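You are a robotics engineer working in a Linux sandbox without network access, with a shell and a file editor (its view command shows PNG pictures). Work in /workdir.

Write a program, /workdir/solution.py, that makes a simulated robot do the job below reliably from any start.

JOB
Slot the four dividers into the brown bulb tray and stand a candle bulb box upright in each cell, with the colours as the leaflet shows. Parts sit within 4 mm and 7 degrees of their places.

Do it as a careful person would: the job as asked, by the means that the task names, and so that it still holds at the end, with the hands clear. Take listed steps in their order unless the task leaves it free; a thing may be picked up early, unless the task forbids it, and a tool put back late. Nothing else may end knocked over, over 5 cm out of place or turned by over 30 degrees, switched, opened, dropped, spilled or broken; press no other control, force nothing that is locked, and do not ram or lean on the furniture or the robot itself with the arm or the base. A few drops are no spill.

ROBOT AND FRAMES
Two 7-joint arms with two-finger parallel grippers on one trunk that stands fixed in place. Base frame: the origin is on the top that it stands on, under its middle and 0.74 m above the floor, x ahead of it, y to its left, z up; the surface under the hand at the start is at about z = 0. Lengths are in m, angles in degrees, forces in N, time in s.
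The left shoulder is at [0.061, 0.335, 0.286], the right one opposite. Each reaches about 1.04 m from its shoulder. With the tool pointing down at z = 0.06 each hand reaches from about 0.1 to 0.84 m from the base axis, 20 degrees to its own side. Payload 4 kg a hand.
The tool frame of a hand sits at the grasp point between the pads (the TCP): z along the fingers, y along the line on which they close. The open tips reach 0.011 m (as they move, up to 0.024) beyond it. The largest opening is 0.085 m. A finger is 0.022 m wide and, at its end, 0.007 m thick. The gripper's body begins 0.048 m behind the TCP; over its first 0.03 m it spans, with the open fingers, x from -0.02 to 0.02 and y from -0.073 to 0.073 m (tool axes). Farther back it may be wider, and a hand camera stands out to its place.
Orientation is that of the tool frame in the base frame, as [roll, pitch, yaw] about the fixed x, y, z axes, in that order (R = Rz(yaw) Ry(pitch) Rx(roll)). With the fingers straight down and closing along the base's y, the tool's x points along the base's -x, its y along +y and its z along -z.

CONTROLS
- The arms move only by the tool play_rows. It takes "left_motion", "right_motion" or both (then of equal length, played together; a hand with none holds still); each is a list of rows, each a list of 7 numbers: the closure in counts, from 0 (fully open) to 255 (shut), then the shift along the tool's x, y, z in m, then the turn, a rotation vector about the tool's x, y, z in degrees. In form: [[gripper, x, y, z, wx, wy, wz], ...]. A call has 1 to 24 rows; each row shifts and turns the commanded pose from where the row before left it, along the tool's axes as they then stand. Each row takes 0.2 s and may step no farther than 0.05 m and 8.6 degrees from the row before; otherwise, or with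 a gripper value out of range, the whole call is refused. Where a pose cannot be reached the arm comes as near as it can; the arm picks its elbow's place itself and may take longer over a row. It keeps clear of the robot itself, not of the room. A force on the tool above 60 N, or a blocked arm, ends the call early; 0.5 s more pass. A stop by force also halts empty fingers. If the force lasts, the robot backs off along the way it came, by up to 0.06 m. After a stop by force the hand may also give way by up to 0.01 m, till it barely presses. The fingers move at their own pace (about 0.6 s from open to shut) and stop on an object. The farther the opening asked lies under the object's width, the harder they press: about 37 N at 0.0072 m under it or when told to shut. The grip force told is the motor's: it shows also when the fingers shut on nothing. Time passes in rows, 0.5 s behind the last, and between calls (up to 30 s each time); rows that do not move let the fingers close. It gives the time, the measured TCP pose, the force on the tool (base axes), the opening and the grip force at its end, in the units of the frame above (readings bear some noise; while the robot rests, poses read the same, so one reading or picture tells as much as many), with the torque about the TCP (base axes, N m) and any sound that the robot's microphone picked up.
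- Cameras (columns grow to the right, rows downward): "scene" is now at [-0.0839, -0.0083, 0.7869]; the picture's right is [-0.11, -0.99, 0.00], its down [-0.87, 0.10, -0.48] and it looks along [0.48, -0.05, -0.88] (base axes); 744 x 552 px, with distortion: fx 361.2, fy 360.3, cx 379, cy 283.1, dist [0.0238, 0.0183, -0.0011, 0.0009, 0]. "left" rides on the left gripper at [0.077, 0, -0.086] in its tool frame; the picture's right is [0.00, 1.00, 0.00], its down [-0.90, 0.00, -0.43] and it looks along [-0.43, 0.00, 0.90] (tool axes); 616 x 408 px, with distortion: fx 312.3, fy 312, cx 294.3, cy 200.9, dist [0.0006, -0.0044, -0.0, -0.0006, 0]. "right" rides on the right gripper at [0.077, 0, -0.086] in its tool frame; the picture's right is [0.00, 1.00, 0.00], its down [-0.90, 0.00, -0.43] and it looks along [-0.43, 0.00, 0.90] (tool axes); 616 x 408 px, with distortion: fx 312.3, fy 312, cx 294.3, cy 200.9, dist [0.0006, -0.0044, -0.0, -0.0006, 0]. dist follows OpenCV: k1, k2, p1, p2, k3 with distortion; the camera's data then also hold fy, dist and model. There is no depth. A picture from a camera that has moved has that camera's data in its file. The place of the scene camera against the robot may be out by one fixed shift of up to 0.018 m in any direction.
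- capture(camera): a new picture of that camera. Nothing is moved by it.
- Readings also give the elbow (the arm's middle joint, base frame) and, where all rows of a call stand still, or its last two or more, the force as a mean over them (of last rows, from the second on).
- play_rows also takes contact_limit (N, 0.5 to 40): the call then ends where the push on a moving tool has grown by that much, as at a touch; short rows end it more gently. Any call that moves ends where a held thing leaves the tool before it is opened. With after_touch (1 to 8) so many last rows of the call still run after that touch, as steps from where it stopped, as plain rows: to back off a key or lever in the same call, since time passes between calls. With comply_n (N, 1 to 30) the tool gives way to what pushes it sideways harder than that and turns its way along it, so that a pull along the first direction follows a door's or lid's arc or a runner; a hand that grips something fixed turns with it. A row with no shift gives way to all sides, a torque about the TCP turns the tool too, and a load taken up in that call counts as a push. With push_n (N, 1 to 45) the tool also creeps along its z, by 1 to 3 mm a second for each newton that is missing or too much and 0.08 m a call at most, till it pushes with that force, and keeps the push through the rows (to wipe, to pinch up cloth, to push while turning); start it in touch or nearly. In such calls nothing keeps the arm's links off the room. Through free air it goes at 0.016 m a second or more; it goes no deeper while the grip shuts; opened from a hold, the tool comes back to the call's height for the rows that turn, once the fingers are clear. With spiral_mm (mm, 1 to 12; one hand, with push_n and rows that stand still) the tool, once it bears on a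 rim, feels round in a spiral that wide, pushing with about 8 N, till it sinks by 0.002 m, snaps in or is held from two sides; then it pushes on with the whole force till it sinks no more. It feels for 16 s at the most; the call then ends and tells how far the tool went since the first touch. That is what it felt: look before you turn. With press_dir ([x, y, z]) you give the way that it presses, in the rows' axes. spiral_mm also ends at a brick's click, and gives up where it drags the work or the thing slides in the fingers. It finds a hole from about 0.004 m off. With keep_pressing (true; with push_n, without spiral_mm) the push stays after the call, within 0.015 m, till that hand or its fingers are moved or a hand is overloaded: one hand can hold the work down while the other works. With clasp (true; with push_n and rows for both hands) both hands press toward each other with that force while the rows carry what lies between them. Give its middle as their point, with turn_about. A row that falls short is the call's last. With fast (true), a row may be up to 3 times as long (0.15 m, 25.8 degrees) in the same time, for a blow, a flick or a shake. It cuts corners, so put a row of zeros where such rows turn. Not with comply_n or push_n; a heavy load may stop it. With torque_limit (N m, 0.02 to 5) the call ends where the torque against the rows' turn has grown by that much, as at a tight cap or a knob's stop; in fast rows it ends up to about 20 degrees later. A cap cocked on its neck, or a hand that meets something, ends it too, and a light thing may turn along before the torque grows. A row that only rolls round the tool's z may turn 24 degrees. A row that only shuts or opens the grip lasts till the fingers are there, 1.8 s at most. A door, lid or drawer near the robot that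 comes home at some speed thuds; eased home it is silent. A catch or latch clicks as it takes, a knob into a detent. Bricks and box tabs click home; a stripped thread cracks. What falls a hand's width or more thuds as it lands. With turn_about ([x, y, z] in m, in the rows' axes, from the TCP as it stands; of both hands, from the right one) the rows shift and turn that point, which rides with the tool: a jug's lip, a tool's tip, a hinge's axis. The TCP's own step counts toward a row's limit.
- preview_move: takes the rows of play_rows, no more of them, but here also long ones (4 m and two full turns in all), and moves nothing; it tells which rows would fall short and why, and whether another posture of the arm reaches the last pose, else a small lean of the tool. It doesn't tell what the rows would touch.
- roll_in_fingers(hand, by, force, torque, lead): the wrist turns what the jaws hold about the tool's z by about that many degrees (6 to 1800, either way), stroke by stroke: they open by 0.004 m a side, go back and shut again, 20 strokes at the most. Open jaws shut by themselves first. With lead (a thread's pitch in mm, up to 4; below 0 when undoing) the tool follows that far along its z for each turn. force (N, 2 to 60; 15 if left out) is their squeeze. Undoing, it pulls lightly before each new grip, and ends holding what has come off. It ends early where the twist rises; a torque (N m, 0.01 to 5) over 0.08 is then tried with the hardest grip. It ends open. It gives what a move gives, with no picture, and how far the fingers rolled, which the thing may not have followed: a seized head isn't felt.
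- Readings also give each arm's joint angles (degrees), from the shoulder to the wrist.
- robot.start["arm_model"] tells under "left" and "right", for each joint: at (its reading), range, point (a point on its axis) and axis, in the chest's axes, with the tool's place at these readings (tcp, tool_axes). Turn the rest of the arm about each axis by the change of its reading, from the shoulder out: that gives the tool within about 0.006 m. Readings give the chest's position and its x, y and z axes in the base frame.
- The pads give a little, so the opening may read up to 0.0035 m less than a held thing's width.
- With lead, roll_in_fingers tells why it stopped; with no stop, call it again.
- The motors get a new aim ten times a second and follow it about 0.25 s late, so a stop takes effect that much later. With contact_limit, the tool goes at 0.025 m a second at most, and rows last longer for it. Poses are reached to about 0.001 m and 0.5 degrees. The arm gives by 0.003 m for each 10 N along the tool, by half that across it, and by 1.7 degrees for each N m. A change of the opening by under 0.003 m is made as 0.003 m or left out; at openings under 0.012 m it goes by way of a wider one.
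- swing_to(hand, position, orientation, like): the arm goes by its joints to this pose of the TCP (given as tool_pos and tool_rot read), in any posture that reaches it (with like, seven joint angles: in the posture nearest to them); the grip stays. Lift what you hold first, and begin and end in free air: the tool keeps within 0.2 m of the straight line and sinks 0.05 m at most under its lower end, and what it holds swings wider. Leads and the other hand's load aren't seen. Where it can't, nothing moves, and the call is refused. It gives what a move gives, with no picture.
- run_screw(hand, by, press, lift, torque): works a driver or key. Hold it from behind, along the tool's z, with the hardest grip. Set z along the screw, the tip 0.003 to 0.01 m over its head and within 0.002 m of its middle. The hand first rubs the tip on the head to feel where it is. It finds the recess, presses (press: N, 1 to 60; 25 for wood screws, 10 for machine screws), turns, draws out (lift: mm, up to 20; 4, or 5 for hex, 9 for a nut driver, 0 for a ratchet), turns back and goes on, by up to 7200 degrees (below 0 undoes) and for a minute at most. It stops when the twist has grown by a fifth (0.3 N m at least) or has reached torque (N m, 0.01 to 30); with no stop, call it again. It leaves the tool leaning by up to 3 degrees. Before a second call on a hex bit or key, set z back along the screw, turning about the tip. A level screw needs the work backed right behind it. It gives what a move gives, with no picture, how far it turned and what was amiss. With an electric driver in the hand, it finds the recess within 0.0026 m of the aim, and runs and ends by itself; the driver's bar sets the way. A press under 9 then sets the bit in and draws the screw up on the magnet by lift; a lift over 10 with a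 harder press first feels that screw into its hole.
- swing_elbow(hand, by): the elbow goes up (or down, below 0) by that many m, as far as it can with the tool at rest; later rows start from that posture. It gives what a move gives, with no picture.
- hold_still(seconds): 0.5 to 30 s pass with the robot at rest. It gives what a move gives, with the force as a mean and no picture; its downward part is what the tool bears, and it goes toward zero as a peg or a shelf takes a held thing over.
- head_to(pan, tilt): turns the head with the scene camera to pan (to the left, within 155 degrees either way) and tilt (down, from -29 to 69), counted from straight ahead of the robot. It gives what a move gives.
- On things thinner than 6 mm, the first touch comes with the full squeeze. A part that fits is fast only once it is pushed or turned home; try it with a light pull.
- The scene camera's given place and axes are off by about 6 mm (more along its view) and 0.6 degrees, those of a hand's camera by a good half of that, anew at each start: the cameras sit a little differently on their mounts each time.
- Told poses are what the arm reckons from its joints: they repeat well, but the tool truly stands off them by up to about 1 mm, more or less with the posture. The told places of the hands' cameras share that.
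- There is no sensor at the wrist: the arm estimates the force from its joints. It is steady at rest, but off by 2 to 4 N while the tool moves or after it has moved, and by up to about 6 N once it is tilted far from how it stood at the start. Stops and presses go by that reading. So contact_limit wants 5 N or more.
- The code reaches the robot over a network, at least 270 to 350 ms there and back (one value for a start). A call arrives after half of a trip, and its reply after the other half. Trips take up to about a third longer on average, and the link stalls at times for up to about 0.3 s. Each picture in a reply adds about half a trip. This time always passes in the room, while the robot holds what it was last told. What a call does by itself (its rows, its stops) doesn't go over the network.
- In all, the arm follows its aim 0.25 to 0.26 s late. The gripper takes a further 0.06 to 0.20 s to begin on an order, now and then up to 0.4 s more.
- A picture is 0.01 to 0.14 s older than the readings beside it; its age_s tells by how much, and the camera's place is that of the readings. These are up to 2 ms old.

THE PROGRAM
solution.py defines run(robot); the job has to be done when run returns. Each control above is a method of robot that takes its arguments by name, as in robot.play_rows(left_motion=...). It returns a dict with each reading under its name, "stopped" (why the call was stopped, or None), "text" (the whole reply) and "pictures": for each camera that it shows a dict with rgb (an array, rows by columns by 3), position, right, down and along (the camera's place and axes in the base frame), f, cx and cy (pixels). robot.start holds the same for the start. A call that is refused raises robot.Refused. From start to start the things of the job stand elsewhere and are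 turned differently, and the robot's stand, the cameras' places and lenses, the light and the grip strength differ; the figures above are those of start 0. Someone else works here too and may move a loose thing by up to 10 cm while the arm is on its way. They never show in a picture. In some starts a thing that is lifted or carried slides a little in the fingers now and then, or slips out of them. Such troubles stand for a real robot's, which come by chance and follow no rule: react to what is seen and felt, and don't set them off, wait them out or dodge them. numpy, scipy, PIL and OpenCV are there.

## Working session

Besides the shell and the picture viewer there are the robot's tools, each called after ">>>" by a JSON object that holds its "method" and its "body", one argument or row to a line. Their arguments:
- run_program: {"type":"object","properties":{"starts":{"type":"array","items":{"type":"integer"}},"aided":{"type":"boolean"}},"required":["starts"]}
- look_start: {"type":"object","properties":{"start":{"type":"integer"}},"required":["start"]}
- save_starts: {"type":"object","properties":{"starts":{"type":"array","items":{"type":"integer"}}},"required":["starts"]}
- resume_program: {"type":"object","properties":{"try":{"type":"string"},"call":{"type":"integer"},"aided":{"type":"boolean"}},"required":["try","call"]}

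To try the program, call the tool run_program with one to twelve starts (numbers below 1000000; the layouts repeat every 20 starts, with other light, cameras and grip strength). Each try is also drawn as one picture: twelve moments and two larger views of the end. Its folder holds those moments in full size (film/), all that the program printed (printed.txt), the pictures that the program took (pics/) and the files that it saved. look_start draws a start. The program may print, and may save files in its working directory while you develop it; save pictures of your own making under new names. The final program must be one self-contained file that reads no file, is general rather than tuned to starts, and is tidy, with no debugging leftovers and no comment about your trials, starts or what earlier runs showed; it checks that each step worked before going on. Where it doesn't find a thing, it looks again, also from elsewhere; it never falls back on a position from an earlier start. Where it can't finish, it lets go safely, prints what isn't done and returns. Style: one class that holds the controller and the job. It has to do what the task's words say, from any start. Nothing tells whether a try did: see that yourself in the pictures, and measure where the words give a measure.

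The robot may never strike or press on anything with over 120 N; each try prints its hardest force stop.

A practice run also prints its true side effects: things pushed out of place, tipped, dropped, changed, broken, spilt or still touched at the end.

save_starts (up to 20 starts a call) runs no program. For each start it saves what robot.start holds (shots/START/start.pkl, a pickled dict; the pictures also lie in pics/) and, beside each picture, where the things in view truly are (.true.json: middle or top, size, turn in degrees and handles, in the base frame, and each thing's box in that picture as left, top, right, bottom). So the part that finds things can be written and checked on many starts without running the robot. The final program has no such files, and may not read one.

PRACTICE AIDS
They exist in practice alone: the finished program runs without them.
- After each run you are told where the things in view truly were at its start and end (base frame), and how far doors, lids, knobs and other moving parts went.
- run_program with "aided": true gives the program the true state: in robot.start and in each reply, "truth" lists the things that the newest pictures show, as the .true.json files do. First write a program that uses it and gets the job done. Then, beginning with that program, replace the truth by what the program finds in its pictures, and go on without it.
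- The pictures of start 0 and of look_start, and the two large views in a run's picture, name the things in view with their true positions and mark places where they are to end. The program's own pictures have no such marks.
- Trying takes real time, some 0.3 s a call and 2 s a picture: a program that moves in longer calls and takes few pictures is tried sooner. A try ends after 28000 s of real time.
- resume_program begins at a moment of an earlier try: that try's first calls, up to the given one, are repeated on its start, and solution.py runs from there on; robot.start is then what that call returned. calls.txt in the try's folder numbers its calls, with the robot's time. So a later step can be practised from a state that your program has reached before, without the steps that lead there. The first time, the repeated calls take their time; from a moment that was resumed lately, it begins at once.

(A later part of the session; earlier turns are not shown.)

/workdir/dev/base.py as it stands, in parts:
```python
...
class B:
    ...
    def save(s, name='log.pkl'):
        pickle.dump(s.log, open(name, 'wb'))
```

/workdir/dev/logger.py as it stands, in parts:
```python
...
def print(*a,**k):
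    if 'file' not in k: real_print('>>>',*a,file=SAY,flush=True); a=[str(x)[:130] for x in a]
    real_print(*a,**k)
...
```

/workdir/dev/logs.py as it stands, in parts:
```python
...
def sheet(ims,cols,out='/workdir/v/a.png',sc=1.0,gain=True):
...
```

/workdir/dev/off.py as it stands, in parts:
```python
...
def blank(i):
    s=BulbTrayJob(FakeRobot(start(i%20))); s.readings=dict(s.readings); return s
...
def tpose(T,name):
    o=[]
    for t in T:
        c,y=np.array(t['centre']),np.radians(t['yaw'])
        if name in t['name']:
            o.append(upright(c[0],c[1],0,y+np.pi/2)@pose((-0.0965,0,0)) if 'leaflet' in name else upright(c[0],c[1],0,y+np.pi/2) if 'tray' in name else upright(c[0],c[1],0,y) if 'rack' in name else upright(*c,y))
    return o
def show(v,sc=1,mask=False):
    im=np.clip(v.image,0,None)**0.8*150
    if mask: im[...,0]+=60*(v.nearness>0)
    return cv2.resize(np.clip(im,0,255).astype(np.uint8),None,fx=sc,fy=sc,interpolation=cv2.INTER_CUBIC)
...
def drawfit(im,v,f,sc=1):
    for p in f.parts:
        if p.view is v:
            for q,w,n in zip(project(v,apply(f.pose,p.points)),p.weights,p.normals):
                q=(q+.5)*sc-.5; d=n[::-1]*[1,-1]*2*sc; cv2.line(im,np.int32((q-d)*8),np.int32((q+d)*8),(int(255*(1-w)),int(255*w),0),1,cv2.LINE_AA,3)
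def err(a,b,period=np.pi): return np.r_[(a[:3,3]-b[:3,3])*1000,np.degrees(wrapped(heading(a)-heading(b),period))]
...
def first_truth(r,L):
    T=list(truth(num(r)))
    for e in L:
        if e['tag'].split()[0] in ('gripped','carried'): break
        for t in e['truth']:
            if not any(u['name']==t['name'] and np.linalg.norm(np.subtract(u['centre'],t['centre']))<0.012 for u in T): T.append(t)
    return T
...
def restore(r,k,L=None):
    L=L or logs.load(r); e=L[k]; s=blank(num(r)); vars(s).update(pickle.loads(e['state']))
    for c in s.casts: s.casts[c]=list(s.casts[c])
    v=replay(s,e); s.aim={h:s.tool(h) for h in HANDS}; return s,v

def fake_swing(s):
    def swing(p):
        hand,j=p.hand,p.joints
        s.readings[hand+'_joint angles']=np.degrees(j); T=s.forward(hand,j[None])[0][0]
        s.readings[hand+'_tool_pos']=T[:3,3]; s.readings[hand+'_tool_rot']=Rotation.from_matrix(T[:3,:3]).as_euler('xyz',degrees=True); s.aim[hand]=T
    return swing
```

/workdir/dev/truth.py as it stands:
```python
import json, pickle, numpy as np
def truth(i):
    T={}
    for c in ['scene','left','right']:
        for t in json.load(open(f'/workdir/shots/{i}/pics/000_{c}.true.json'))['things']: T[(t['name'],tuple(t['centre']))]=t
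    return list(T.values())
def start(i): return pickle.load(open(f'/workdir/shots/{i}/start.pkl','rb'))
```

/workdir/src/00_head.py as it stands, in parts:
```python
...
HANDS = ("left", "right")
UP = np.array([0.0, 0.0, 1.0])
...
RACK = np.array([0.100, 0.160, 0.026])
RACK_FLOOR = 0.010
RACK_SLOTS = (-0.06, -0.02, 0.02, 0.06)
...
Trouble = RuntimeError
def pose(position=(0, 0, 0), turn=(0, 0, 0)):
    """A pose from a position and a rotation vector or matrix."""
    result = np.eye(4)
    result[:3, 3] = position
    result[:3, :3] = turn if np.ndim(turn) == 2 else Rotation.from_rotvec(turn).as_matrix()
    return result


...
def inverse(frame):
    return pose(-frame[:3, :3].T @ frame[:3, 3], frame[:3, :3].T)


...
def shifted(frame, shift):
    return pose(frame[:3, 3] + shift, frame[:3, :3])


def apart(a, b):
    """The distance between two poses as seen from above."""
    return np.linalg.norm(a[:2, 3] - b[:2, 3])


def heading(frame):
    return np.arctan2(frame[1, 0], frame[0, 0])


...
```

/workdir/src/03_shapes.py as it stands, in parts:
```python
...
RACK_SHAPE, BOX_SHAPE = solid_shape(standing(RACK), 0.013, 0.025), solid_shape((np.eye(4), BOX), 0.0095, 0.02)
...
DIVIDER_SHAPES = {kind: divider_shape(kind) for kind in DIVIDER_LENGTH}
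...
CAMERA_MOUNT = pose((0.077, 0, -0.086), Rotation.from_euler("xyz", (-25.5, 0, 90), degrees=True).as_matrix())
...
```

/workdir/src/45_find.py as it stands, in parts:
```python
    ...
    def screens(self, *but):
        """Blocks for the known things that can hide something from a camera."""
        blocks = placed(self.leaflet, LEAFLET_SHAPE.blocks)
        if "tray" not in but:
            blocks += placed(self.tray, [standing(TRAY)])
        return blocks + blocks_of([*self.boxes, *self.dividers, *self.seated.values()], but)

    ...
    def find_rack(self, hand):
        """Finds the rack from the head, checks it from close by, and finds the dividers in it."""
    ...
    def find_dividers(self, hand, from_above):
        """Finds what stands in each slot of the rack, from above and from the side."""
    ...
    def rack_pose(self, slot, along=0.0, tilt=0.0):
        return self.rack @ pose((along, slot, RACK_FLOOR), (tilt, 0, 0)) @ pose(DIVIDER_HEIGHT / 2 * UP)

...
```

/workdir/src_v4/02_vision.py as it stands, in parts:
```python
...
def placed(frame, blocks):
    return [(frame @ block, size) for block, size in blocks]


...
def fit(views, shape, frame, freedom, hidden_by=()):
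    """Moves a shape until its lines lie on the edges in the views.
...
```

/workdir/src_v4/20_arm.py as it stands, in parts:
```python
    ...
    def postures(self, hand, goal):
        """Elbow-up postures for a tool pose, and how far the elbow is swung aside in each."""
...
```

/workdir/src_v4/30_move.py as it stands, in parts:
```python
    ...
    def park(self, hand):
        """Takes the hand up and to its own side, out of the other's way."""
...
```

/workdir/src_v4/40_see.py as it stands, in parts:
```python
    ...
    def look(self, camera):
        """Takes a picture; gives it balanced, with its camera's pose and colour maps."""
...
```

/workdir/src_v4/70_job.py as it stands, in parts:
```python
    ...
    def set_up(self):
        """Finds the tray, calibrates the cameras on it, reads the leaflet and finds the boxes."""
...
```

```bash
cd /workdir; cat runs/030_start119/pics/061_left.json; echo; cat dev/logs.py; cat > /tmp/t.py <<'E'
exec(open('/workdir/dev/off.py').read())
import json
from PIL import Image
r='031_start119'; L=logs.load(r)
for k,e in enumerate(L[:19]): print(k,e['cam'],e['tag'])
k=[k for k,e in enumerate(L) if e['tag'].startswith('find_rack') and e['cam']=='left'][0]
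s,v=restore(r,k,L)
def load(name,run='030_start119'):
    j=json.load(open(f'runs/{run}/pics/{name}.json')); cam=name.split('_')[1]
    p=dict(j,rgb=np.array(Image.open(f'runs/{run}/pics/{name}.png').convert('RGB')))
    s.robot.capture=lambda camera:{'pictures':{camera:p}}
    if cam!='scene':
        C=pose(j['position'],Rotation.from_matrix(np.array([j['right'],j['down'],j['along']]).T).as_matrix())
        T=C@inverse(CAMERA_MOUNT)
        s.readings[cam+'_tool_pos']=T[:3,3]; s.readings[cam+'_tool_rot']=Rotation.from_matrix(T[:3,:3]).as_euler('xyz',degrees=True)
        J,_=s.postures(cam,T); s.readings[cam+'_joint angles']=np.degrees(J[0])
    return s.look(cam)
a,b=load('061_left'),load('064_left')
T=first_truth(r,L)
rack=tpose(T,'rack')[0]; s.rack=rack; s.dividers=[]
s.look_at=lambda *x,**k:b
s.find_fallen=lambda *x:None
s.find_dividers('left',a)
print([(d.kind,d.pose[:3,3].round(4)) for d in s.dividers], err(s.rack,rack))
long=tpose(T,'long divider')[0]
for kind in ('long','short'):
    shape=DIVIDER_SHAPES[kind]; hidden=s.screens()+placed(s.rack,RACK_SHAPE.blocks)
    f=fit([a,b],shape,long,(0.004,0.0012,0,0.015,0,0.012),hidden); t=fit([a,b],shape.top,f.pose,(0,0.0005,0,0,0,0.005),hidden)
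    print(kind,f.support,f.count,t.support,t.count,(t.support-.45)*t.count,err(f.pose,long))
    if kind=='long':
        ims=[show(x,2) for x in (a,b)]
        for im,x in zip(ims,(a,b)): drawfit(im,x,t,2)
        Image.fromarray(np.vstack(ims)).save('/tmp/o.png')
E
python3 /tmp/t.py
```

```text
{"position": [0.2312, 0.2708, 0.2929], "right": [0.991, 0.1342, -0.0008], "down": [0.1213, -0.8936, 0.4322], "along": [0.0573, -0.4283, -0.9018], "f": 312.3, "cx": 294.3, "cy": 200.9, "fy": 312.0, "dist": [0.0006, -0.0044, -0.0, -0.0006, 0], "model": "radial", "age_s": 0.141}
import pickle,cv2,numpy as np
def load(run):
    L=pickle.load(open(f'/workdir/runs/{run}/log.pkl','rb'))
    return L
def rgb(e): return cv2.imdecode(e['pic']['rgb'],1)
def sheet(ims,cols,out='/workdir/v/a.png',sc=1.0,gain=True):
    o=[]
    for i in ims:
        if gain: g=np.percentile(i,99); i=np.clip(255*(i/max(g,40))**0.8,0,255).astype(np.uint8)
        if sc!=1: i=cv2.resize(i,None,fx=sc,fy=sc,interpolation=cv2.INTER_CUBIC if sc>1 else cv2.INTER_AREA)
        o.append(i)
    H=max(i.shape[0] for i in o); W=max(i.shape[1] for i in o)
    o=[np.pad(i,((0,H-i.shape[0]),(0,W-i.shape[1]),(0,0))) for i in o]
    while len(o)%cols: o.append(o[0]*0)
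    cv2.imwrite(out,np.vstack([np.hstack(o[k:k+cols]) for k in range(0,len(o),cols)])[...,::-1])
0 scene find_fixtures set_up
1 right calibrate_hand calibrate_hand
2 right calibrate_hand calibrate_hand
3 right calibrate_hand calibrate_hand
4 right calibrate_hand calibrate_hand
5 right calibrate_hand calibrate_hand
6 right calibrate_hand calibrate_hand
7 right calibrate_hand calibrate_hand
8 left calibrate_hand calibrate_hand
9 left calibrate_hand calibrate_hand
10 left calibrate_hand calibrate_hand
11 left calibrate_hand calibrate_hand
12 left calibrate_hand calibrate_hand
13 left calibrate_hand calibrate_hand
14 left calibrate_hand calibrate_hand
15 scene find_rack take_divider
16 left find_rack take_divider
17 left find_dividers find_dividers
18 left pick_up pick_up take_dividerTraceback (most recent call last):
  File "/tmp/t.py", line 19, in <module>
    T=first_truth(r,L)
  File "<string>", line 69, in first_truth
  File "/workdir/dev/truth.py", line 5, in truth
    for t in json.load(open(f'/workdir/shots/{i}/pics/000_{c}.true.json'))['things']: T[(t['name'],tuple(t['centre']))]=t
                       ~~~~^^^^^^^^^^^^^^^^^^^^^^^^^^^^^^^^^^^^^^^^^^^^^^
FileNotFoundError: [Errno 2] No such file or directory: '/workdir/shots/119/pics/000_scene.true.json'
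```

```bash
cd /workdir; sed -i 's/T=first_truth(r,L)/T=L[k]["truth"]+L[0]["truth"]/; s/^for k,e in enumerate(L\[:19\]).*//' /tmp/t.py; python3 /tmp/t.py
```

```text
[('short', array([0.18, 0.2 , 0.04])), ('short', array([0.21, 0.2 , 0.04])), ('short', array([0.26, 0.21, 0.04])), ('long', array([0.3 , 0.21, 0.04]))] [ 0.7  -1.22  0.    0.12]
long 0.5542224645552413 98 0.7150628809690852 22 5.831383381319874 [ 0.27 -1.11  0.   -0.05]
short 0.46855301659323867 45 0.7167771539605781 10 2.6677715396057806 [ 0.57 -0.19  0.   -0.09]
```

```bash
cd /workdir; cat > dev/re.py <<'E'
exec(open('/workdir/dev/off.py').read())
import json,os
from PIL import Image
def player(run,i):
    s=blank(i); names=[n[:-4] for n in sorted(os.listdir(f'/workdir/runs/{run}/pics')) if n.endswith('png') and not n.startswith('000')]
    def load(name):
        j=json.load(open(f'/workdir/runs/{run}/pics/{name}.json')); cam=name.split('_')[1]
        p=dict(j,rgb=np.array(Image.open(f'/workdir/runs/{run}/pics/{name}.png').convert('RGB')))
        s.robot.capture=lambda camera:{'pictures':{camera:p}}
        if cam!='scene':
            C=pose(j['position'],Rotation.from_matrix(np.array([j['right'],j['down'],j['along']]).T).as_matrix())
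            T=C@inverse(CAMERA_MOUNT)
            s.readings[cam+'_tool_pos']=T[:3,3]; s.readings[cam+'_tool_rot']=Rotation.from_matrix(T[:3,:3]).as_euler('xyz',degrees=True)
            J,_=s.postures(cam,T); s.readings[cam+'_joint angles']=np.degrees(J[0])
        v=s.look(cam); v.name=name; return v
    s.swing=fake_swing(s)
    def nxt(cam):
        if not names[0].endswith(cam): raise Trouble('no view')
        for h in HANDS:
            if h!=cam: s.park(h)
        return load(names.pop(0))
    s.look_at=lambda hand,*a,**k:nxt(hand); s.overview=lambda *a,**k:nxt('scene')
    return s,names
E
cat > /tmp/t.py <<'E'
exec(open('/workdir/dev/re.py').read())
s,names=player('030_start119',119)
s.set_up(); print(names[:3],(s.mounts['left']-CAMERA_MOUNT)[:3,3]*1000)
L=logs.load('031_start119'); T=L[16]['truth']+L[0]['truth']
orig=s.find_dividers; V=[]
la=s.look_at
def spy(*a,**k): v=la(*a,**k); V.append(v); return v
s.look_at=spy
s.find_rack('left')
print([(d.kind,(d.pose[:3,3]*1000).round(1)) for d in s.dividers], err(s.rack,tpose(T,'rack')[0]),[v.name for v in V])
a,b=V[:2]
long=tpose(T,'long divider')[0]
for kind in ('long','short'):
    shape=DIVIDER_SHAPES[kind]; s.dividers=[]; hidden=s.screens()+placed(s.rack,RACK_SHAPE.blocks)
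    slot=min(RACK_SLOTS,key=lambda x:apart(s.rack_pose(x),long))
    starts = [s.rack_pose(slot, along, tilt) for along in np.linspace(-0.032, 0.032, 5) for tilt in (0, -0.1, 0.1)]
    starts += [shifted(s.rack_pose(slot + beside), (RACK[2] - RACK_FLOOR) * UP) for beside in (-0.004, 0.004)]
    for st in [long]+starts:
        f=fit([a,b],shape,st,(0.004,0.0012,0,0.015,0,0.012),hidden); t=fit([a,b],shape.top,f.pose,(0,0.0005,0,0,0,0.005),hidden)
        print(kind,'%.2f %d top %.2f %d  %.1f'%(f.support,f.count,t.support,t.count,(t.support-.45)*t.count),err(f.pose,long))
E
python3 /tmp/t.py
```

```text
Traceback (most recent call last):
  File "/tmp/t.py", line 1, in <module>
    exec(open('/workdir/dev/re.py').read())
  File "<string>", line 1, in <module>
  File "<string>", line 2, in <module>
  File "/workdir/dev/truth.py", line 1, in <module>
    import json, pickle, numpy as np
  File "/workdir/dev/re.py", line 1, in <module>
    exec(open('/workdir/dev/off.py').read())
  File "<string>", line 2, in <module>
ImportError: cannot import name 'truth' from partially initialized module 'truth' (most likely due to a circular import) (/workdir/dev/truth.py)
```

```bash
cd /workdir; mv dev/re.py dev/player.py; rm -rf dev/__pycache__/re.*; sed -i 's#dev/re.py#dev/player.py#' /tmp/t.py; python3 /tmp/t.py
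```

```text
['059_scene', '061_left', '064_left'] [-3.1 -0.   2.1]
[('short', array([177.6, 199.9,  39. ])), ('short', array([216.8, 204.6,  39. ])), ('short', array([255.1, 209. ,  39.3])), ('long', array([296.2, 213.9,  39. ]))] [ 0.58 -0.92  0.    0.03] ['061_left', '064_left']
long 0.55 98 top 0.67 22  4.8 [ 0.15 -1.05  0.   -0.11]
long 0.48 73 top 0.70 16  3.9 [-5.2  42.55  0.   -0.16]
long 0.39 74 top 0.64 17  3.3 [-6.61 40.28  0.32 -0.1 ]
long 0.40 75 top 0.65 16  3.2 [-3.71 42.83  0.3  -0.04]
long 0.45 98 top 0.72 22  6.0 [-0.24  2.41  0.   -0.14]
long 0.32 87 top 0.66 20  4.2 [-4.17 18.67  0.34 -0.19]
long 0.34 88 top 0.66 20  4.2 [ 0.54 14.85  0.38 -0.07]
long 0.55 98 top 0.67 22  4.8 [ 0.15 -1.05  0.   -0.11]
long 0.52 98 top 0.65 22  4.4 [-0.05 -1.1   0.17 -0.08]
long 0.53 98 top 0.65 22  4.4 [ 0.41 -0.98  0.17 -0.13]
long 0.34 105 top 0.59 23  3.1 [ 1.04 -8.92  0.   -0.08]
long 0.33 108 top 0.68 24  5.4 [ -0.22 -15.57   0.36  -0.09]
long 0.33 104 top 0.61 24  3.9 [  4.56 -16.39   0.39  -0.05]
long 0.36 107 top 0.50 22  1.2 [  4.97 -40.63   0.     0.01]
long 0.27 117 top 0.59 24  3.3 [  1.58 -29.9    0.36  -0.08]
long 0.23 116 top 0.50 24  1.3 [  3.79 -33.95   0.1   -1.49]
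long 0.27 113 top 0.30 23  -3.4 [-2.5  -2.25 16.   -0.24]
long 0.24 108 top 0.33 21  -2.4 [ 4.7   4.4  16.   -0.36]
short 0.46 54 top 0.67 10  2.2 [ 0.56 -0.37  0.   -0.07]
short 0.45 44 top 0.68 10  2.3 [-5.13 42.41  0.   -0.09]
short 0.42 44 top 0.69 10  2.4 [-6.71 38.44  0.35 -0.48]
short 0.18 39 top 0.17 10  -2.8 [-7.89 34.4  -0.22  0.07]
short 0.29 58 top 0.76 10  3.1 [-0.59  8.46  0.   -0.8 ]
short 0.29 58 top 0.69 10  2.4 [-2.76  8.66  0.32 -0.73]
short 0.19 48 top 0.13 10  -3.2 [-5.28 15.3  -0.2   0.19]
short 0.46 54 top 0.67 10  2.2 [ 0.56 -0.37  0.   -0.07]
short 0.41 54 top 0.64 10  1.9 [-1.17 -0.76  0.28  0.  ]
short 0.45 53 top 0.63 10  1.8 [ 1.34 -0.25  0.27  0.03]
short 0.32 56 top 0.63 10  1.8 [  2.52 -20.43   0.    -0.07]
short 0.20 56 top 0.08 10  -3.7 [  5.22 -13.47  -0.2    0.47]
short 0.17 55 top 0.09 10  -3.6 [  2.13 -20.57   0.1    0.18]
short 0.55 58 top 0.78 10  3.3 [  5.28 -43.9    0.     0.09]
short 0.21 58 top 0.05 10  -4.0 [  6.13 -37.99   0.01   0.33]
short 0.18 58 top 0.01 10  -4.4 [  1.11 -35.98  -0.19   0.45]
short 0.27 72 top 0.12 10  -3.3 [-1.68 -0.76 16.   -0.31]
short 0.27 72 top 0.38 10  -0.7 [ 4.96  5.21 16.   -0.23]
```

>>> {"method": "run_program", "body": {
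  "starts": [120,121,122,123,124,125,126,127,128,129]
}}

```text
start 120: the program ran to its end; ended at 653 s after 293 calls; force stops 0; side effects: none; picture: runs/032_start120/film.png
truly, at the start (base frame, m): long divider middle [0.363, 0.2, 0.039], turned -110.0 degrees; short divider middle [0.251, 0.241, 0.039], turned -110.0 degrees; short divider middle [0.288, 0.227, 0.039], turned -110.0 degrees; short divider middle [0.326, 0.214, 0.039], turned -110.0 degrees; green candle bulb box middle [0.438, -0.342, 0.05], turned 166.0 degrees; blue candle bulb box middle [0.267, -0.37, 0.05], turned 9.0 degrees; blue candle bulb box middle [0.351, -0.308, 0.05], turned 167.0 degrees; orange candle bulb box middle [0.173, -0.401, 0.05], turned -64.0 degrees; orange candle bulb box middle [0.389, -0.446, 0.05], turned 60.0 degrees; blue candle bulb box middle [0.382, -0.208, 0.05], turned 157.0 degrees; blue candle bulb box middle [0.268, -0.248, 0.05], turned 179.0 degrees; green candle bulb box middle [0.192, -0.044, 0.05], turned 156.0 degrees; divider rack middle [0.307, 0.221, 0.013], turned -110.0 degrees; bulb tray leaflet middle [0.552, 0.051, 0.133], turned -91.0 degrees; brown bulb tray middle [0.34, -0.005, 0.04], turned -90.0 degrees
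truly, at the end (base frame, m): long divider middle [0.339, -0.004, 0.042], turned -90.0 degrees; short divider middle [0.34, -0.048, 0.042], turned -180.0 degrees; short divider middle [0.339, 0.039, 0.042], turned -180.0 degrees; short divider middle [0.339, -0.005, 0.042], turned -179.0 degrees; green candle bulb box middle [0.318, -0.071, 0.063], turned -90.0 degrees; blue candle bulb box middle [0.319, -0.027, 0.063], turned 0.0 degrees; blue candle bulb box middle [0.361, 0.017, 0.063], turned -90.0 degrees; orange candle bulb box middle [0.318, 0.061, 0.063], turned -91.0 degrees; orange candle bulb box middle [0.36, -0.071, 0.063], turned 90.0 degrees; blue candle bulb box middle [0.36, -0.027, 0.063], turned -180.0 degrees; blue candle bulb box middle [0.318, 0.017, 0.063], turned 180.0 degrees; green candle bulb box middle [0.361, 0.061, 0.063], turned -180.0 degrees; blue tape roll middle [0.262, 0.485, 0.024], turned -90.0 degrees; black thumb nut middle [0.357, 0.481, 0.008], turned -90.0 degrees; divider rack middle [0.307, 0.221, 0.013], turned -110.0 degrees; grip shell middle [0.465, 0.474, 0.009], turned 0.0 degrees
Done: the dividers and the boxes are in the tray.

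start 121: the program ran to its end; ended at 647 s after 293 calls; force stops 0; side effects: none; picture: runs/032_start121/film.png
truly, at the start (base frame, m): long divider middle [0.411, 0.227, 0.039], turned -100.0 degrees; short divider middle [0.293, 0.249, 0.039], turned -100.0 degrees; short divider middle [0.333, 0.242, 0.039], turned -100.0 degrees; short divider middle [0.372, 0.235, 0.039], turned -100.0 degrees; green candle bulb box middle [0.205, -0.125, 0.05], turned -84.0 degrees; blue candle bulb box middle [0.397, 0.057, 0.05], turned 75.0 degrees; blue candle bulb box middle [0.229, -0.331, 0.05], turned -25.0 degrees; orange candle bulb box middle [0.138, -0.268, 0.05], turned 45.0 degrees; orange candle bulb box middle [0.042, -0.092, 0.05], turned -54.0 degrees; blue candle bulb box middle [0.371, -0.121, 0.05], turned -103.0 degrees; blue candle bulb box middle [0.519, -0.24, 0.05], turned -177.0 degrees; green candle bulb box middle [0.34, -0.267, 0.05], turned -6.0 degrees; bulb tray leaflet middle [0.559, 0.054, 0.133], turned -92.0 degrees; divider rack middle [0.352, 0.238, 0.013], turned -100.0 degrees; brown bulb tray middle [0.29, 0.045, 0.04], turned -90.0 degrees; grip shell middle [0.415, 0.524, 0.009], turned 0.0 degrees
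truly, at the end (base frame, m): long divider middle [0.289, 0.045, 0.042], turned -90.0 degrees; short divider middle [0.289, 0.001, 0.042], turned 180.0 degrees; short divider middle [0.289, 0.088, 0.042], turned -179.0 degrees; short divider middle [0.289, 0.044, 0.042], turned 180.0 degrees; green candle bulb box middle [0.268, -0.021, 0.063], turned 0.0 degrees; blue candle bulb box middle [0.31, 0.067, 0.063], turned 0.0 degrees; blue candle bulb box middle [0.267, 0.024, 0.063], turned 90.0 degrees; orange candle bulb box middle [0.267, 0.111, 0.063], turned 90.0 degrees; orange candle bulb box middle [0.31, -0.021, 0.063], turned -90.0 degrees; blue candle bulb box middle [0.31, 0.023, 0.063], turned -90.0 degrees; blue candle bulb box middle [0.268, 0.067, 0.063], turned -90.0 degrees; green candle bulb box middle [0.311, 0.111, 0.063], turned 0.0 degrees; divider rack middle [0.352, 0.238, 0.013], turned -101.0 degrees; black thumb nut middle [0.307, 0.531, 0.008], turned -90.0 degrees; blue tape roll middle [0.212, 0.535, 0.024], turned -90.0 degrees; grip shell middle [0.415, 0.524, 0.009], turned 0.0 degrees
Done: the dividers and the boxes are in the tray.

start 122: the program ran to its end; ended at 726 s after 318 calls; force stops 0; side effects: none; picture: runs/032_start122/film.png
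truly, at the start (base frame, m): long divider middle [0.313, 0.149, 0.039], turned -75.0 degrees; short divider middle [0.197, 0.118, 0.039], turned -75.0 degrees; short divider middle [0.236, 0.128, 0.039], turned -75.0 degrees; short divider middle [0.274, 0.138, 0.039], turned -75.0 degrees; green candle bulb box middle [0.315, -0.373, 0.05], turned -21.0 degrees; blue candle bulb box middle [0.086, -0.216, 0.05], turned -22.0 degrees; blue candle bulb box middle [0.277, -0.273, 0.05], turned 77.0 degrees; orange candle bulb box middle [0.503, -0.342, 0.05], turned 168.0 degrees; orange candle bulb box middle [0.142, -0.41, 0.05], turned -165.0 degrees; blue candle bulb box middle [0.343, -0.307, 0.05], turned 167.0 degrees; blue candle bulb box middle [0.441, -0.55, 0.05], turned -14.0 degrees; green candle bulb box middle [0.154, -0.161, 0.05], turned -109.0 degrees; bulb tray leaflet middle [0.511, -0.028, 0.133], turned -95.0 degrees; brown bulb tray middle [0.29, -0.105, 0.04], turned -90.0 degrees; divider rack middle [0.255, 0.133, 0.013], turned -75.0 degrees
truly, at the end (base frame, m): long divider middle [0.29, -0.105, 0.042], turned -90.0 degrees; short divider middle [0.29, -0.149, 0.042], turned 0.0 degrees; short divider middle [0.29, -0.061, 0.042], turned 0.0 degrees; short divider middle [0.29, -0.106, 0.042], turned 180.0 degrees; green candle bulb box middle [0.31, -0.04, 0.063], turned 0.0 degrees; blue candle bulb box middle [0.268, -0.128, 0.063], turned -90.0 degrees; blue candle bulb box middle [0.268, -0.084, 0.063], turned 180.0 degrees; orange candle bulb box middle [0.31, -0.171, 0.063], turned 180.0 degrees; orange candle bulb box middle [0.268, -0.039, 0.063], turned -90.0 degrees; blue candle bulb box middle [0.312, -0.085, 0.063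], turned -91.0 degrees; blue candle bulb box middle [0.31, -0.128, 0.063], turned 90.0 degrees; green candle bulb box middle [0.269, -0.171, 0.063], turned -179.0 degrees; black thumb nut middle [0.307, 0.381, 0.008], turned -90.0 degrees; blue tape roll middle [0.212, 0.385, 0.024], turned -90.0 degrees; black thumb nut middle [0.307, 0.448, 0.008], turned -90.0 degrees; grip shell middle [0.415, 0.374, 0.009], turned 0.0 degrees
Done: the dividers and the boxes are in the tray.

start 123: the program ran to its end; ended at 669 s after 289 calls; force stops 0; side effects: none; picture: runs/032_start123/film.png
truly, at the start (base frame, m): long divider middle [0.353, 0.133, 0.039], turned -74.0 degrees; short divider middle [0.238, 0.101, 0.039], turned -74.0 degrees; short divider middle [0.276, 0.112, 0.039], turned -74.0 degrees; short divider middle [0.315, 0.122, 0.039], turned -74.0 degrees; green candle bulb box middle [0.262, -0.434, 0.05], turned -112.0 degrees; blue candle bulb box middle [0.498, -0.466, 0.05], turned -145.0 degrees; blue candle bulb box middle [0.244, -0.506, 0.05], turned -96.0 degrees; orange candle bulb box middle [0.38, -0.439, 0.05], turned -129.0 degrees; orange candle bulb box middle [0.372, -0.352, 0.05], turned -54.0 degrees; blue candle bulb box middle [0.39, -0.569, 0.05], turned 0.0 degrees; blue candle bulb box middle [0.229, -0.236, 0.05], turned 105.0 degrees; green candle bulb box middle [0.448, -0.381, 0.05], turned 176.0 degrees; bulb tray leaflet middle [0.579, -0.038, 0.133], turned -91.0 degrees; brown bulb tray middle [0.34, -0.105, 0.04], turned -90.0 degrees; divider rack middle [0.295, 0.117, 0.013], turned -74.0 degrees
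truly, at the end (base frame, m): long divider middle [0.339, -0.105, 0.042], turned -90.0 degrees; short divider middle [0.34, -0.061, 0.042], turned 0.0 degrees; short divider middle [0.339, -0.105, 0.042], turned 0.0 degrees; short divider middle [0.339, -0.149, 0.042], turned -179.0 degrees; green candle bulb box middle [0.317, -0.171, 0.063], turned 0.0 degrees; blue candle bulb box middle [0.36, -0.127, 0.063], turned 180.0 degrees; blue candle bulb box middle [0.36, -0.083, 0.063], turned -90.0 degrees; orange candle bulb box middle [0.319, -0.039, 0.063], turned -90.0 degrees; orange candle bulb box middle [0.36, -0.17, 0.063], turned 0.0 degrees; blue candle bulb box middle [0.317, -0.084, 0.063], turned 0.0 degrees; blue candle bulb box middle [0.318, -0.126, 0.063], turned 91.0 degrees; green candle bulb box middle [0.36, -0.04, 0.063], turned -180.0 degrees; blue tape roll middle [0.262, 0.385, 0.024], turned -90.0 degrees; black thumb nut middle [0.357, 0.381, 0.008], turned -90.0 degrees; black thumb nut middle [0.357, 0.448, 0.008], turned -90.0 degrees; tape hub middle [0.258, 0.505, 0.02], turned -90.0 degrees
Done: the dividers and the boxes are in the tray.

start 124: the program ran to its end; ended at 743 s after 327 calls; force stops 0; side effects: none; picture: runs/032_start124/film.png
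truly, at the start (base frame, m): long divider middle [0.283, 0.263, 0.039], turned -87.0 degrees; short divider middle [0.163, 0.256, 0.039], turned -87.0 degrees; short divider middle [0.203, 0.259, 0.039], turned -87.0 degrees; short divider middle [0.243, 0.261, 0.039], turned -87.0 degrees; blue candle bulb box middle [0.304, -0.226, 0.05], turned -99.0 degrees; blue candle bulb box middle [0.233, -0.032, 0.05], turned -33.0 degrees; orange candle bulb box middle [0.22, -0.174, 0.05], turned 173.0 degrees; orange candle bulb box middle [0.508, -0.235, 0.05], turned -34.0 degrees; blue candle bulb box middle [0.375, -0.286, 0.05], turned 132.0 degrees; blue candle bulb box middle [0.398, -0.367, 0.05], turned -144.0 degrees; green candle bulb box middle [0.442, -0.056, 0.05], turned -84.0 degrees; bulb tray leaflet middle [0.601, 0.029, 0.133], turned -87.0 degrees; brown bulb tray middle [0.34, -0.005, 0.04], turned -90.0 degrees; divider rack middle [0.223, 0.26, 0.013], turned -87.0 degrees; black thumb nut middle [0.357, 0.481, 0.008], turned -90.0 degrees; grip shell middle [0.465, 0.474, 0.009], turned 0.0 degrees
truly, at the end (base frame, m): long divider middle [0.339, -0.005, 0.042], turned -90.0 degrees; short divider middle [0.339, -0.049, 0.042], turned -1.0 degrees; short divider middle [0.339, 0.038, 0.042], turned 0.0 degrees; short divider middle [0.339, -0.006, 0.042], turned -179.0 degrees; green candle bulb box middle [0.318, -0.071, 0.063], turned 90.0 degrees; blue candle bulb box middle [0.36, -0.027, 0.063], turned 0.0 degrees; blue candle bulb box middle [0.319, -0.027, 0.063], turned 0.0 degrees; orange candle bulb box middle [0.318, 0.061, 0.063], turned 179.0 degrees; orange candle bulb box middle [0.36, -0.071, 0.063], turned 90.0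 degrees; blue candle bulb box middle [0.36, 0.017, 0.063], turned 90.0 degrees; blue candle bulb box middle [0.317, 0.016, 0.063], turned -90.0 degrees; green candle bulb box middle [0.36, 0.061, 0.063], turned 0.0 degrees; blue tape roll middle [0.262, 0.485, 0.024], turned -90.0 degrees; black thumb nut middle [0.357, 0.481, 0.008], turned -90.0 degrees; divider rack middle [0.223, 0.26, 0.013], turned -87.0 degrees; grip shell middle [0.465, 0.474, 0.009], turned 0.0 degrees
Trying again: no long divider can be taken
Trying again: the short part slipped out of the fingers
Done: the dividers and the boxes are in the tray.

start 125: the program ran to its end; ended at 663 s after 300 calls; force stops 0; side effects: none; picture: runs/032_start125/film.png
truly, at the start (base frame, m): long divider middle [0.278, 0.146, 0.039], turned -72.0 degrees; short divider middle [0.164, 0.109, 0.039], turned -72.0 degrees; short divider middle [0.202, 0.122, 0.039], turned -72.0 degrees; short divider middle [0.24, 0.134, 0.039], turned -72.0 degrees; green candle bulb box middle [0.146, -0.116, 0.05], turned -93.0 degrees; blue candle bulb box middle [0.289, -0.299, 0.05], turned 113.0 degrees; blue candle bulb box middle [0.189, -0.19, 0.05], turned 36.0 degrees; orange candle bulb box middle [0.232, -0.037, 0.05], turned 5.0 degrees; orange candle bulb box middle [0.44, -0.417, 0.05], turned 24.0 degrees; blue candle bulb box middle [0.426, -0.207, 0.05], turned -66.0 degrees; blue candle bulb box middle [0.291, -0.213, 0.05], turned -54.0 degrees; bulb tray leaflet middle [0.608, -0.092, 0.133], turned -87.0 degrees; brown bulb tray middle [0.34, -0.055, 0.04], turned -90.0 degrees; divider rack middle [0.221, 0.128, 0.013], turned -72.0 degrees; grip shell middle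 [0.465, 0.424, 0.009], turned 0.0 degrees; black thumb nut middle [0.357, 0.431, 0.008], turned -90.0 degrees
truly, at the end (base frame, m): long divider middle [0.339, -0.055, 0.042], turned -90.0 degrees; short divider middle [0.34, -0.098, 0.042], turned 1.0 degrees; short divider middle [0.34, -0.012, 0.042], turned 0.0 degrees; short divider middle [0.34, -0.055, 0.042], turned 0.0 degrees; green candle bulb box middle [0.361, 0.011, 0.063], turned -90.0 degrees; blue candle bulb box middle [0.318, -0.033, 0.063], turned 180.0 degrees; blue candle bulb box middle [0.318, -0.078, 0.063], turned -179.0 degrees; orange candle bulb box middle [0.318, 0.011, 0.063], turned 0.0 degrees; orange candle bulb box middle [0.36, -0.12, 0.063], turned 90.0 degrees; blue candle bulb box middle [0.36, -0.077, 0.063], turned -90.0 degrees; blue candle bulb box middle [0.361, -0.033, 0.063], turned -91.0 degrees; green candle bulb box middle [0.318, -0.121, 0.063], turned 1.0 degrees; blue tape roll middle [0.262, 0.435, 0.024], turned -90.0 degrees; black thumb nut middle [0.357, 0.431, 0.008], turned -90.0 degrees; black thumb nut middle [0.357, 0.498, 0.008], turned -90.0 degrees; grip shell middle [0.465, 0.424, 0.009], turned 0.0 degrees
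Done: the dividers and the boxes are in the tray.

start 126: the program ran to its end; ended at 688 s after 294 calls; force stops 0; side effects: none; picture: runs/032_start126/film.png
truly, at the start (base frame, m): long divider middle [0.362, 0.216, 0.039], turned -58.0 degrees; short divider middle [0.26, 0.153, 0.039], turned -58.0 degrees; short divider middle [0.294, 0.174, 0.039], turned -58.0 degrees; short divider middle [0.328, 0.195, 0.039], turned -58.0 degrees; green candle bulb box middle [0.307, -0.329, 0.05], turned 2.0 degrees; blue candle bulb box middle [0.503, -0.266, 0.05], turned 35.0 degrees; blue candle bulb box middle [0.183, -0.39, 0.05], turned 4.0 degrees; orange candle bulb box middle [0.388, -0.202, 0.05], turned -10.0 degrees; orange candle bulb box middle [0.294, -0.498, 0.05], turned -59.0 degrees; blue candle bulb box middle [0.511, -0.344, 0.05], turned 58.0 degrees; blue candle bulb box middle [0.185, -0.115, 0.05], turned -66.0 degrees; green candle bulb box middle [0.187, 0.013, 0.05], turned 173.0 degrees; bulb tray leaflet middle [0.608, -0.011, 0.133], turned -91.0 degrees; brown bulb tray middle [0.34, -0.055, 0.04], turned -90.0 degrees; divider rack middle [0.311, 0.185, 0.013], turned -58.0 degrees
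truly, at the end (base frame, m): long divider middle [0.339, -0.055, 0.042], turned -90.0 degrees; short divider middle [0.34, -0.098, 0.042], turned 0.0 degrees; short divider middle [0.34, -0.011, 0.042], turned 0.0 degrees; short divider middle [0.34, -0.054, 0.042], turned 1.0 degrees; green candle bulb box middle [0.319, -0.12, 0.063], turned 90.0 degrees; blue candle bulb box middle [0.318, -0.033, 0.063], turned 180.0 degrees; blue candle bulb box middle [0.317, -0.077, 0.063], turned 0.0 degrees; orange candle bulb box middle [0.318, 0.012, 0.063], turned 0.0 degrees; orange candle bulb box middle [0.36, -0.12, 0.063], turned 0.0 degrees; blue candle bulb box middle [0.36, -0.032, 0.063], turned 90.0 degrees; blue candle bulb box middle [0.361, -0.076, 0.063], turned -90.0 degrees; green candle bulb box middle [0.361, 0.012, 0.063], turned -180.0 degrees; blue tape roll middle [0.262, 0.435, 0.024], turned -90.0 degrees; black thumb nut middle [0.357, 0.431, 0.008], turned -90.0 degrees; black thumb nut middle [0.357, 0.498, 0.008], turned -90.0 degrees; grip shell middle [0.465, 0.424, 0.009], turned 0.0 degrees
Done: the dividers and the boxes are in the tray.

start 127: the program ran to its end; ended at 675 s after 300 calls; force stops 0; side effects: none; picture: runs/032_start127/film.png
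truly, at the start (base frame, m): long divider middle [0.381, 0.182, 0.039], turned -68.0 degrees; short divider middle [0.27, 0.136, 0.039], turned -68.0 degrees; short divider middle [0.307, 0.151, 0.039], turned -68.0 degrees; short divider middle [0.344, 0.166, 0.039], turned -68.0 degrees; green candle bulb box middle [0.42, -0.291, 0.05], turned 36.0 degrees; blue candle bulb box middle [0.25, -0.274, 0.05], turned -15.0 degrees; blue candle bulb box middle [0.172, -0.078, 0.05], turned 85.0 degrees; orange candle bulb box middle [0.458, -0.053, 0.05], turned 111.0 degrees; orange candle bulb box middle [0.412, -0.401, 0.05], turned -167.0 degrees; blue candle bulb box middle [0.341, -0.32, 0.05], turned -55.0 degrees; blue candle bulb box middle [0.391, -0.52, 0.05], turned 6.0 degrees; bulb tray leaflet middle [0.608, -0.07, 0.133], turned -88.0 degrees; brown bulb tray middle [0.34, -0.105, 0.04], turned -90.0 degrees; divider rack middle [0.325, 0.159, 0.013], turned -68.0 degrees; black thumb nut middle [0.357, 0.381, 0.008], turned -90.0 degrees; blue tape roll middle [0.262, 0.385, 0.024], turned -90.0 degrees
truly, at the end (base frame, m): long divider middle [0.339, -0.104, 0.042], turned -90.0 degrees; short divider middle [0.339, -0.148, 0.042], turned -180.0 degrees; short divider middle [0.34, -0.061, 0.042], turned 1.0 degrees; short divider middle [0.34, -0.104, 0.042], turned -180.0 degrees; green candle bulb box middle [0.361, -0.038, 0.063], turned 90.0 degrees; blue candle bulb box middle [0.319, -0.127, 0.063], turned 0.0 degrees; blue candle bulb box middle [0.36, -0.126, 0.063], turned 0.0 degrees; orange candle bulb box middle [0.36, -0.17, 0.063], turned 90.0 degrees; orange candle bulb box middle [0.318, -0.039, 0.063], turned -90.0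 degrees; blue candle bulb box middle [0.317, -0.083, 0.063], turned 0.0 degrees; blue candle bulb box middle [0.362, -0.083, 0.063], turned 90.0 degrees; green candle bulb box middle [0.317, -0.171, 0.063], turned 91.0 degrees; blue tape roll middle [0.262, 0.385, 0.024], turned -90.0 degrees; black thumb nut middle [0.357, 0.381, 0.008], turned -90.0 degrees; black thumb nut middle [0.357, 0.448, 0.008], turned -90.0 degrees; tape hub middle [0.258, 0.505, 0.02], turned -90.0 degrees
Done: the dividers and the boxes are in the tray.

start 128: the program ran to its end; ended at 698 s after 303 calls; force stops 0; side effects: none; picture: runs/032_start128/film.png
truly, at the start (base frame, m): long divider middle [0.335, 0.364, 0.039], turned -102.0 degrees; short divider middle [0.218, 0.389, 0.039], turned -102.0 degrees; short divider middle [0.257, 0.381, 0.039], turned -102.0 degrees; short divider middle [0.296, 0.373, 0.039], turned -102.0 degrees; green candle bulb box middle [0.111, -0.18, 0.05], turned -17.0 degrees; blue candle bulb box middle [0.335, -0.07, 0.05], turned -124.0 degrees; blue candle bulb box middle [0.196, 0.214, 0.05], turned -75.0 degrees; orange candle bulb box middle [0.471, -0.109, 0.05], turned -114.0 degrees; orange candle bulb box middle [0.184, -0.324, 0.05], turned -157.0 degrees; blue candle bulb box middle [0.07, -0.07, 0.05], turned 85.0 degrees; blue candle bulb box middle [0.462, 0.043, 0.05], turned 134.0 degrees; green candle bulb box middle [0.203, -0.125, 0.05], turned 56.0 degrees; brown bulb tray middle [0.34, 0.095, 0.04], turned -90.0 degrees; grip shell middle [0.465, 0.574, 0.009], turned 0.0 degrees; bulb tray leaflet middle [0.611, 0.09, 0.133], turned -90.0 degrees; black thumb nut middle [0.357, 0.581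, 0.008], turned -90.0 degrees
truly, at the end (base frame, m): long divider middle [0.34, 0.095, 0.042], turned -90.0 degrees; short divider middle [0.34, 0.051, 0.042], turned 0.0 degrees; short divider middle [0.339, 0.139, 0.042], turned -180.0 degrees; short divider middle [0.34, 0.094, 0.042], turned -180.0 degrees; green candle bulb box middle [0.319, 0.029, 0.063], turned -89.0 degrees; blue candle bulb box middle [0.361, 0.116, 0.063], turned -90.0 degrees; blue candle bulb box middle [0.318, 0.117, 0.063], turned -90.0 degrees; orange candle bulb box middle [0.36, 0.028, 0.063], turned -90.0 degrees; orange candle bulb box middle [0.318, 0.161, 0.063], turned -90.0 degrees; blue candle bulb box middle [0.319, 0.072, 0.063], turned 0.0 degrees; blue candle bulb box middle [0.36, 0.072, 0.063], turned 90.0 degrees; green candle bulb box middle [0.361, 0.16, 0.063], turned 90.0 degrees; divider rack middle [0.276, 0.377, 0.013], turned -102.0 degrees; blue tape roll middle [0.262, 0.585, 0.024], turned -90.0 degrees; black thumb nut middle [0.357, 0.581, 0.008], turned -90.0 degrees; grip shell middle [0.465, 0.574, 0.009], turned 0.0 degrees
Done: the dividers and the boxes are in the tray.

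start 129: the program ran to its end; ended at 712 s after 316 calls; force stops 0; side effects: none; picture: runs/032_start129/film.png
truly, at the start (base frame, m): long divider middle [0.263, 0.192, 0.039], turned -68.0 degrees; short divider middle [0.152, 0.147, 0.039], turned -68.0 degrees; short divider middle [0.189, 0.162, 0.039], turned -68.0 degrees; short divider middle [0.226, 0.177, 0.039], turned -68.0 degrees; green candle bulb box middle [0.164, -0.247, 0.05], turned -35.0 degrees; blue candle bulb box middle [-0.07, -0.163, 0.05], turned 37.0 degrees; blue candle bulb box middle [0.24, -0.434, 0.05], turned 87.0 degrees; orange candle bulb box middle [0.372, -0.468, 0.05], turned 137.0 degrees; orange candle bulb box middle [0.301, -0.271, 0.05], turned -169.0 degrees; blue candle bulb box middle [0.352, -0.194, 0.05], turned -65.0 degrees; blue candle bulb box middle [0.317, -0.356, 0.05], turned -115.0 degrees; green candle bulb box middle [0.082, -0.076, 0.05], turned -156.0 degrees; bulb tray leaflet middle [0.514, -0.055, 0.133], turned -90.0 degrees; brown bulb tray middle [0.24, -0.055, 0.04], turned -90.0 degrees
truly, at the end (base frame, m): long divider middle [0.24, -0.055, 0.042], turned -90.0 degrees; short divider middle [0.24, -0.098, 0.042], turned 0.0 degrees; short divider middle [0.24, -0.011, 0.042], turned 0.0 degrees; short divider middle [0.24, -0.054, 0.042], turned -180.0 degrees; green candle bulb box middle [0.218, -0.12, 0.063], turned -89.0 degrees; blue candle bulb box middle [0.218, -0.077, 0.063], turned 2.0 degrees; blue candle bulb box middle [0.218, -0.032, 0.063], turned 90.0 degrees; orange candle bulb box middle [0.26, -0.12, 0.063], turned -90.0 degrees; orange candle bulb box middle [0.219, 0.011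, 0.063], turned -90.0 degrees; blue candle bulb box middle [0.26, -0.077, 0.063], turned 0.0 degrees; blue candle bulb box middle [0.261, -0.032, 0.063], turned -90.0 degrees; green candle bulb box middle [0.262, 0.01, 0.063], turned -180.0 degrees; grip shell middle [0.365, 0.424, 0.009], turned 0.0 degrees; black thumb nut middle [0.257, 0.431, 0.008], turned -90.0 degrees; black thumb nut middle [0.257, 0.498, 0.008], turned -90.0 degrees; blue tape roll middle [0.162, 0.435, 0.024], turned -90.0 degrees
Done: the dividers and the boxes are in the tray.
```

```bash
cd /workdir; ls runs/032_start124/pics/*.png | xargs -n1 basename | head -40 | tr '\n' ' '; cat > /tmp/t.py <<'E'
exec(open('/workdir/dev/player.py').read())
s,names=player('032_start124',124)
s.set_up(); print(names[:12],(s.mounts['left']-CAMERA_MOUNT)[:3,3]*1000)
N=list(names)
V=[]
la=s.look_at
def spy(*a,**k): v=la(*a,**k); V.append(v); return v
s.look_at=spy
s.find_rack('left')
print([(d.kind,(d.pose[:3,3]*1000).round(1)) for d in s.dividers], (s.rack[:3,3]*1000).round(1),np.degrees(heading(s.rack)),[v.name for v in V])
logs.sheet([np.array(Image.open(f'runs/032_start124/pics/{n}.png').convert('RGB').resize((616,408))) for n in N[:9]],3,'/tmp/o.png',0.8)
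E
python3 /tmp/t.py
```

```text
000_left.png 000_right.png 000_scene.png 010_scene.png 012_right.png 015_right.png 018_right.png 021_right.png 024_right.png 026_right.png 030_right.png 037_left.png 040_left.png 045_left.png 047_left.png 050_left.png 052_left.png 055_left.png 059_scene.png 061_left.png 064_left.png 068_scene.png 070_left.png 073_left.png 079_scene.png 081_scene.png 083_left.png 086_left.png 089_left.png 091_left.png 097_left.png 104_left.png 106_left.png 110_left.png 112_left.png 120_scene.png 123_left.png 126_left.png 130_scene.png 132_left.png ['059_scene', '061_left', '064_left', '068_scene', '070_left', '073_left', '079_scene', '081_scene', '083_left', '086_left', '089_left', '091_left'] [-0.91  2.86  0.46]
[('short', array([162.4, 255.6,  39. ])), ('short', array([202.1, 257.9,  39. ])), ('short', array([240.7, 260.1,  39.3])), ('short', array([285. , 219.2,  39. ]))] [222.2 258.9  -0. ] -86.41594572608301 ['061_left', '064_left']xargs: basename: terminated by signal 13
```

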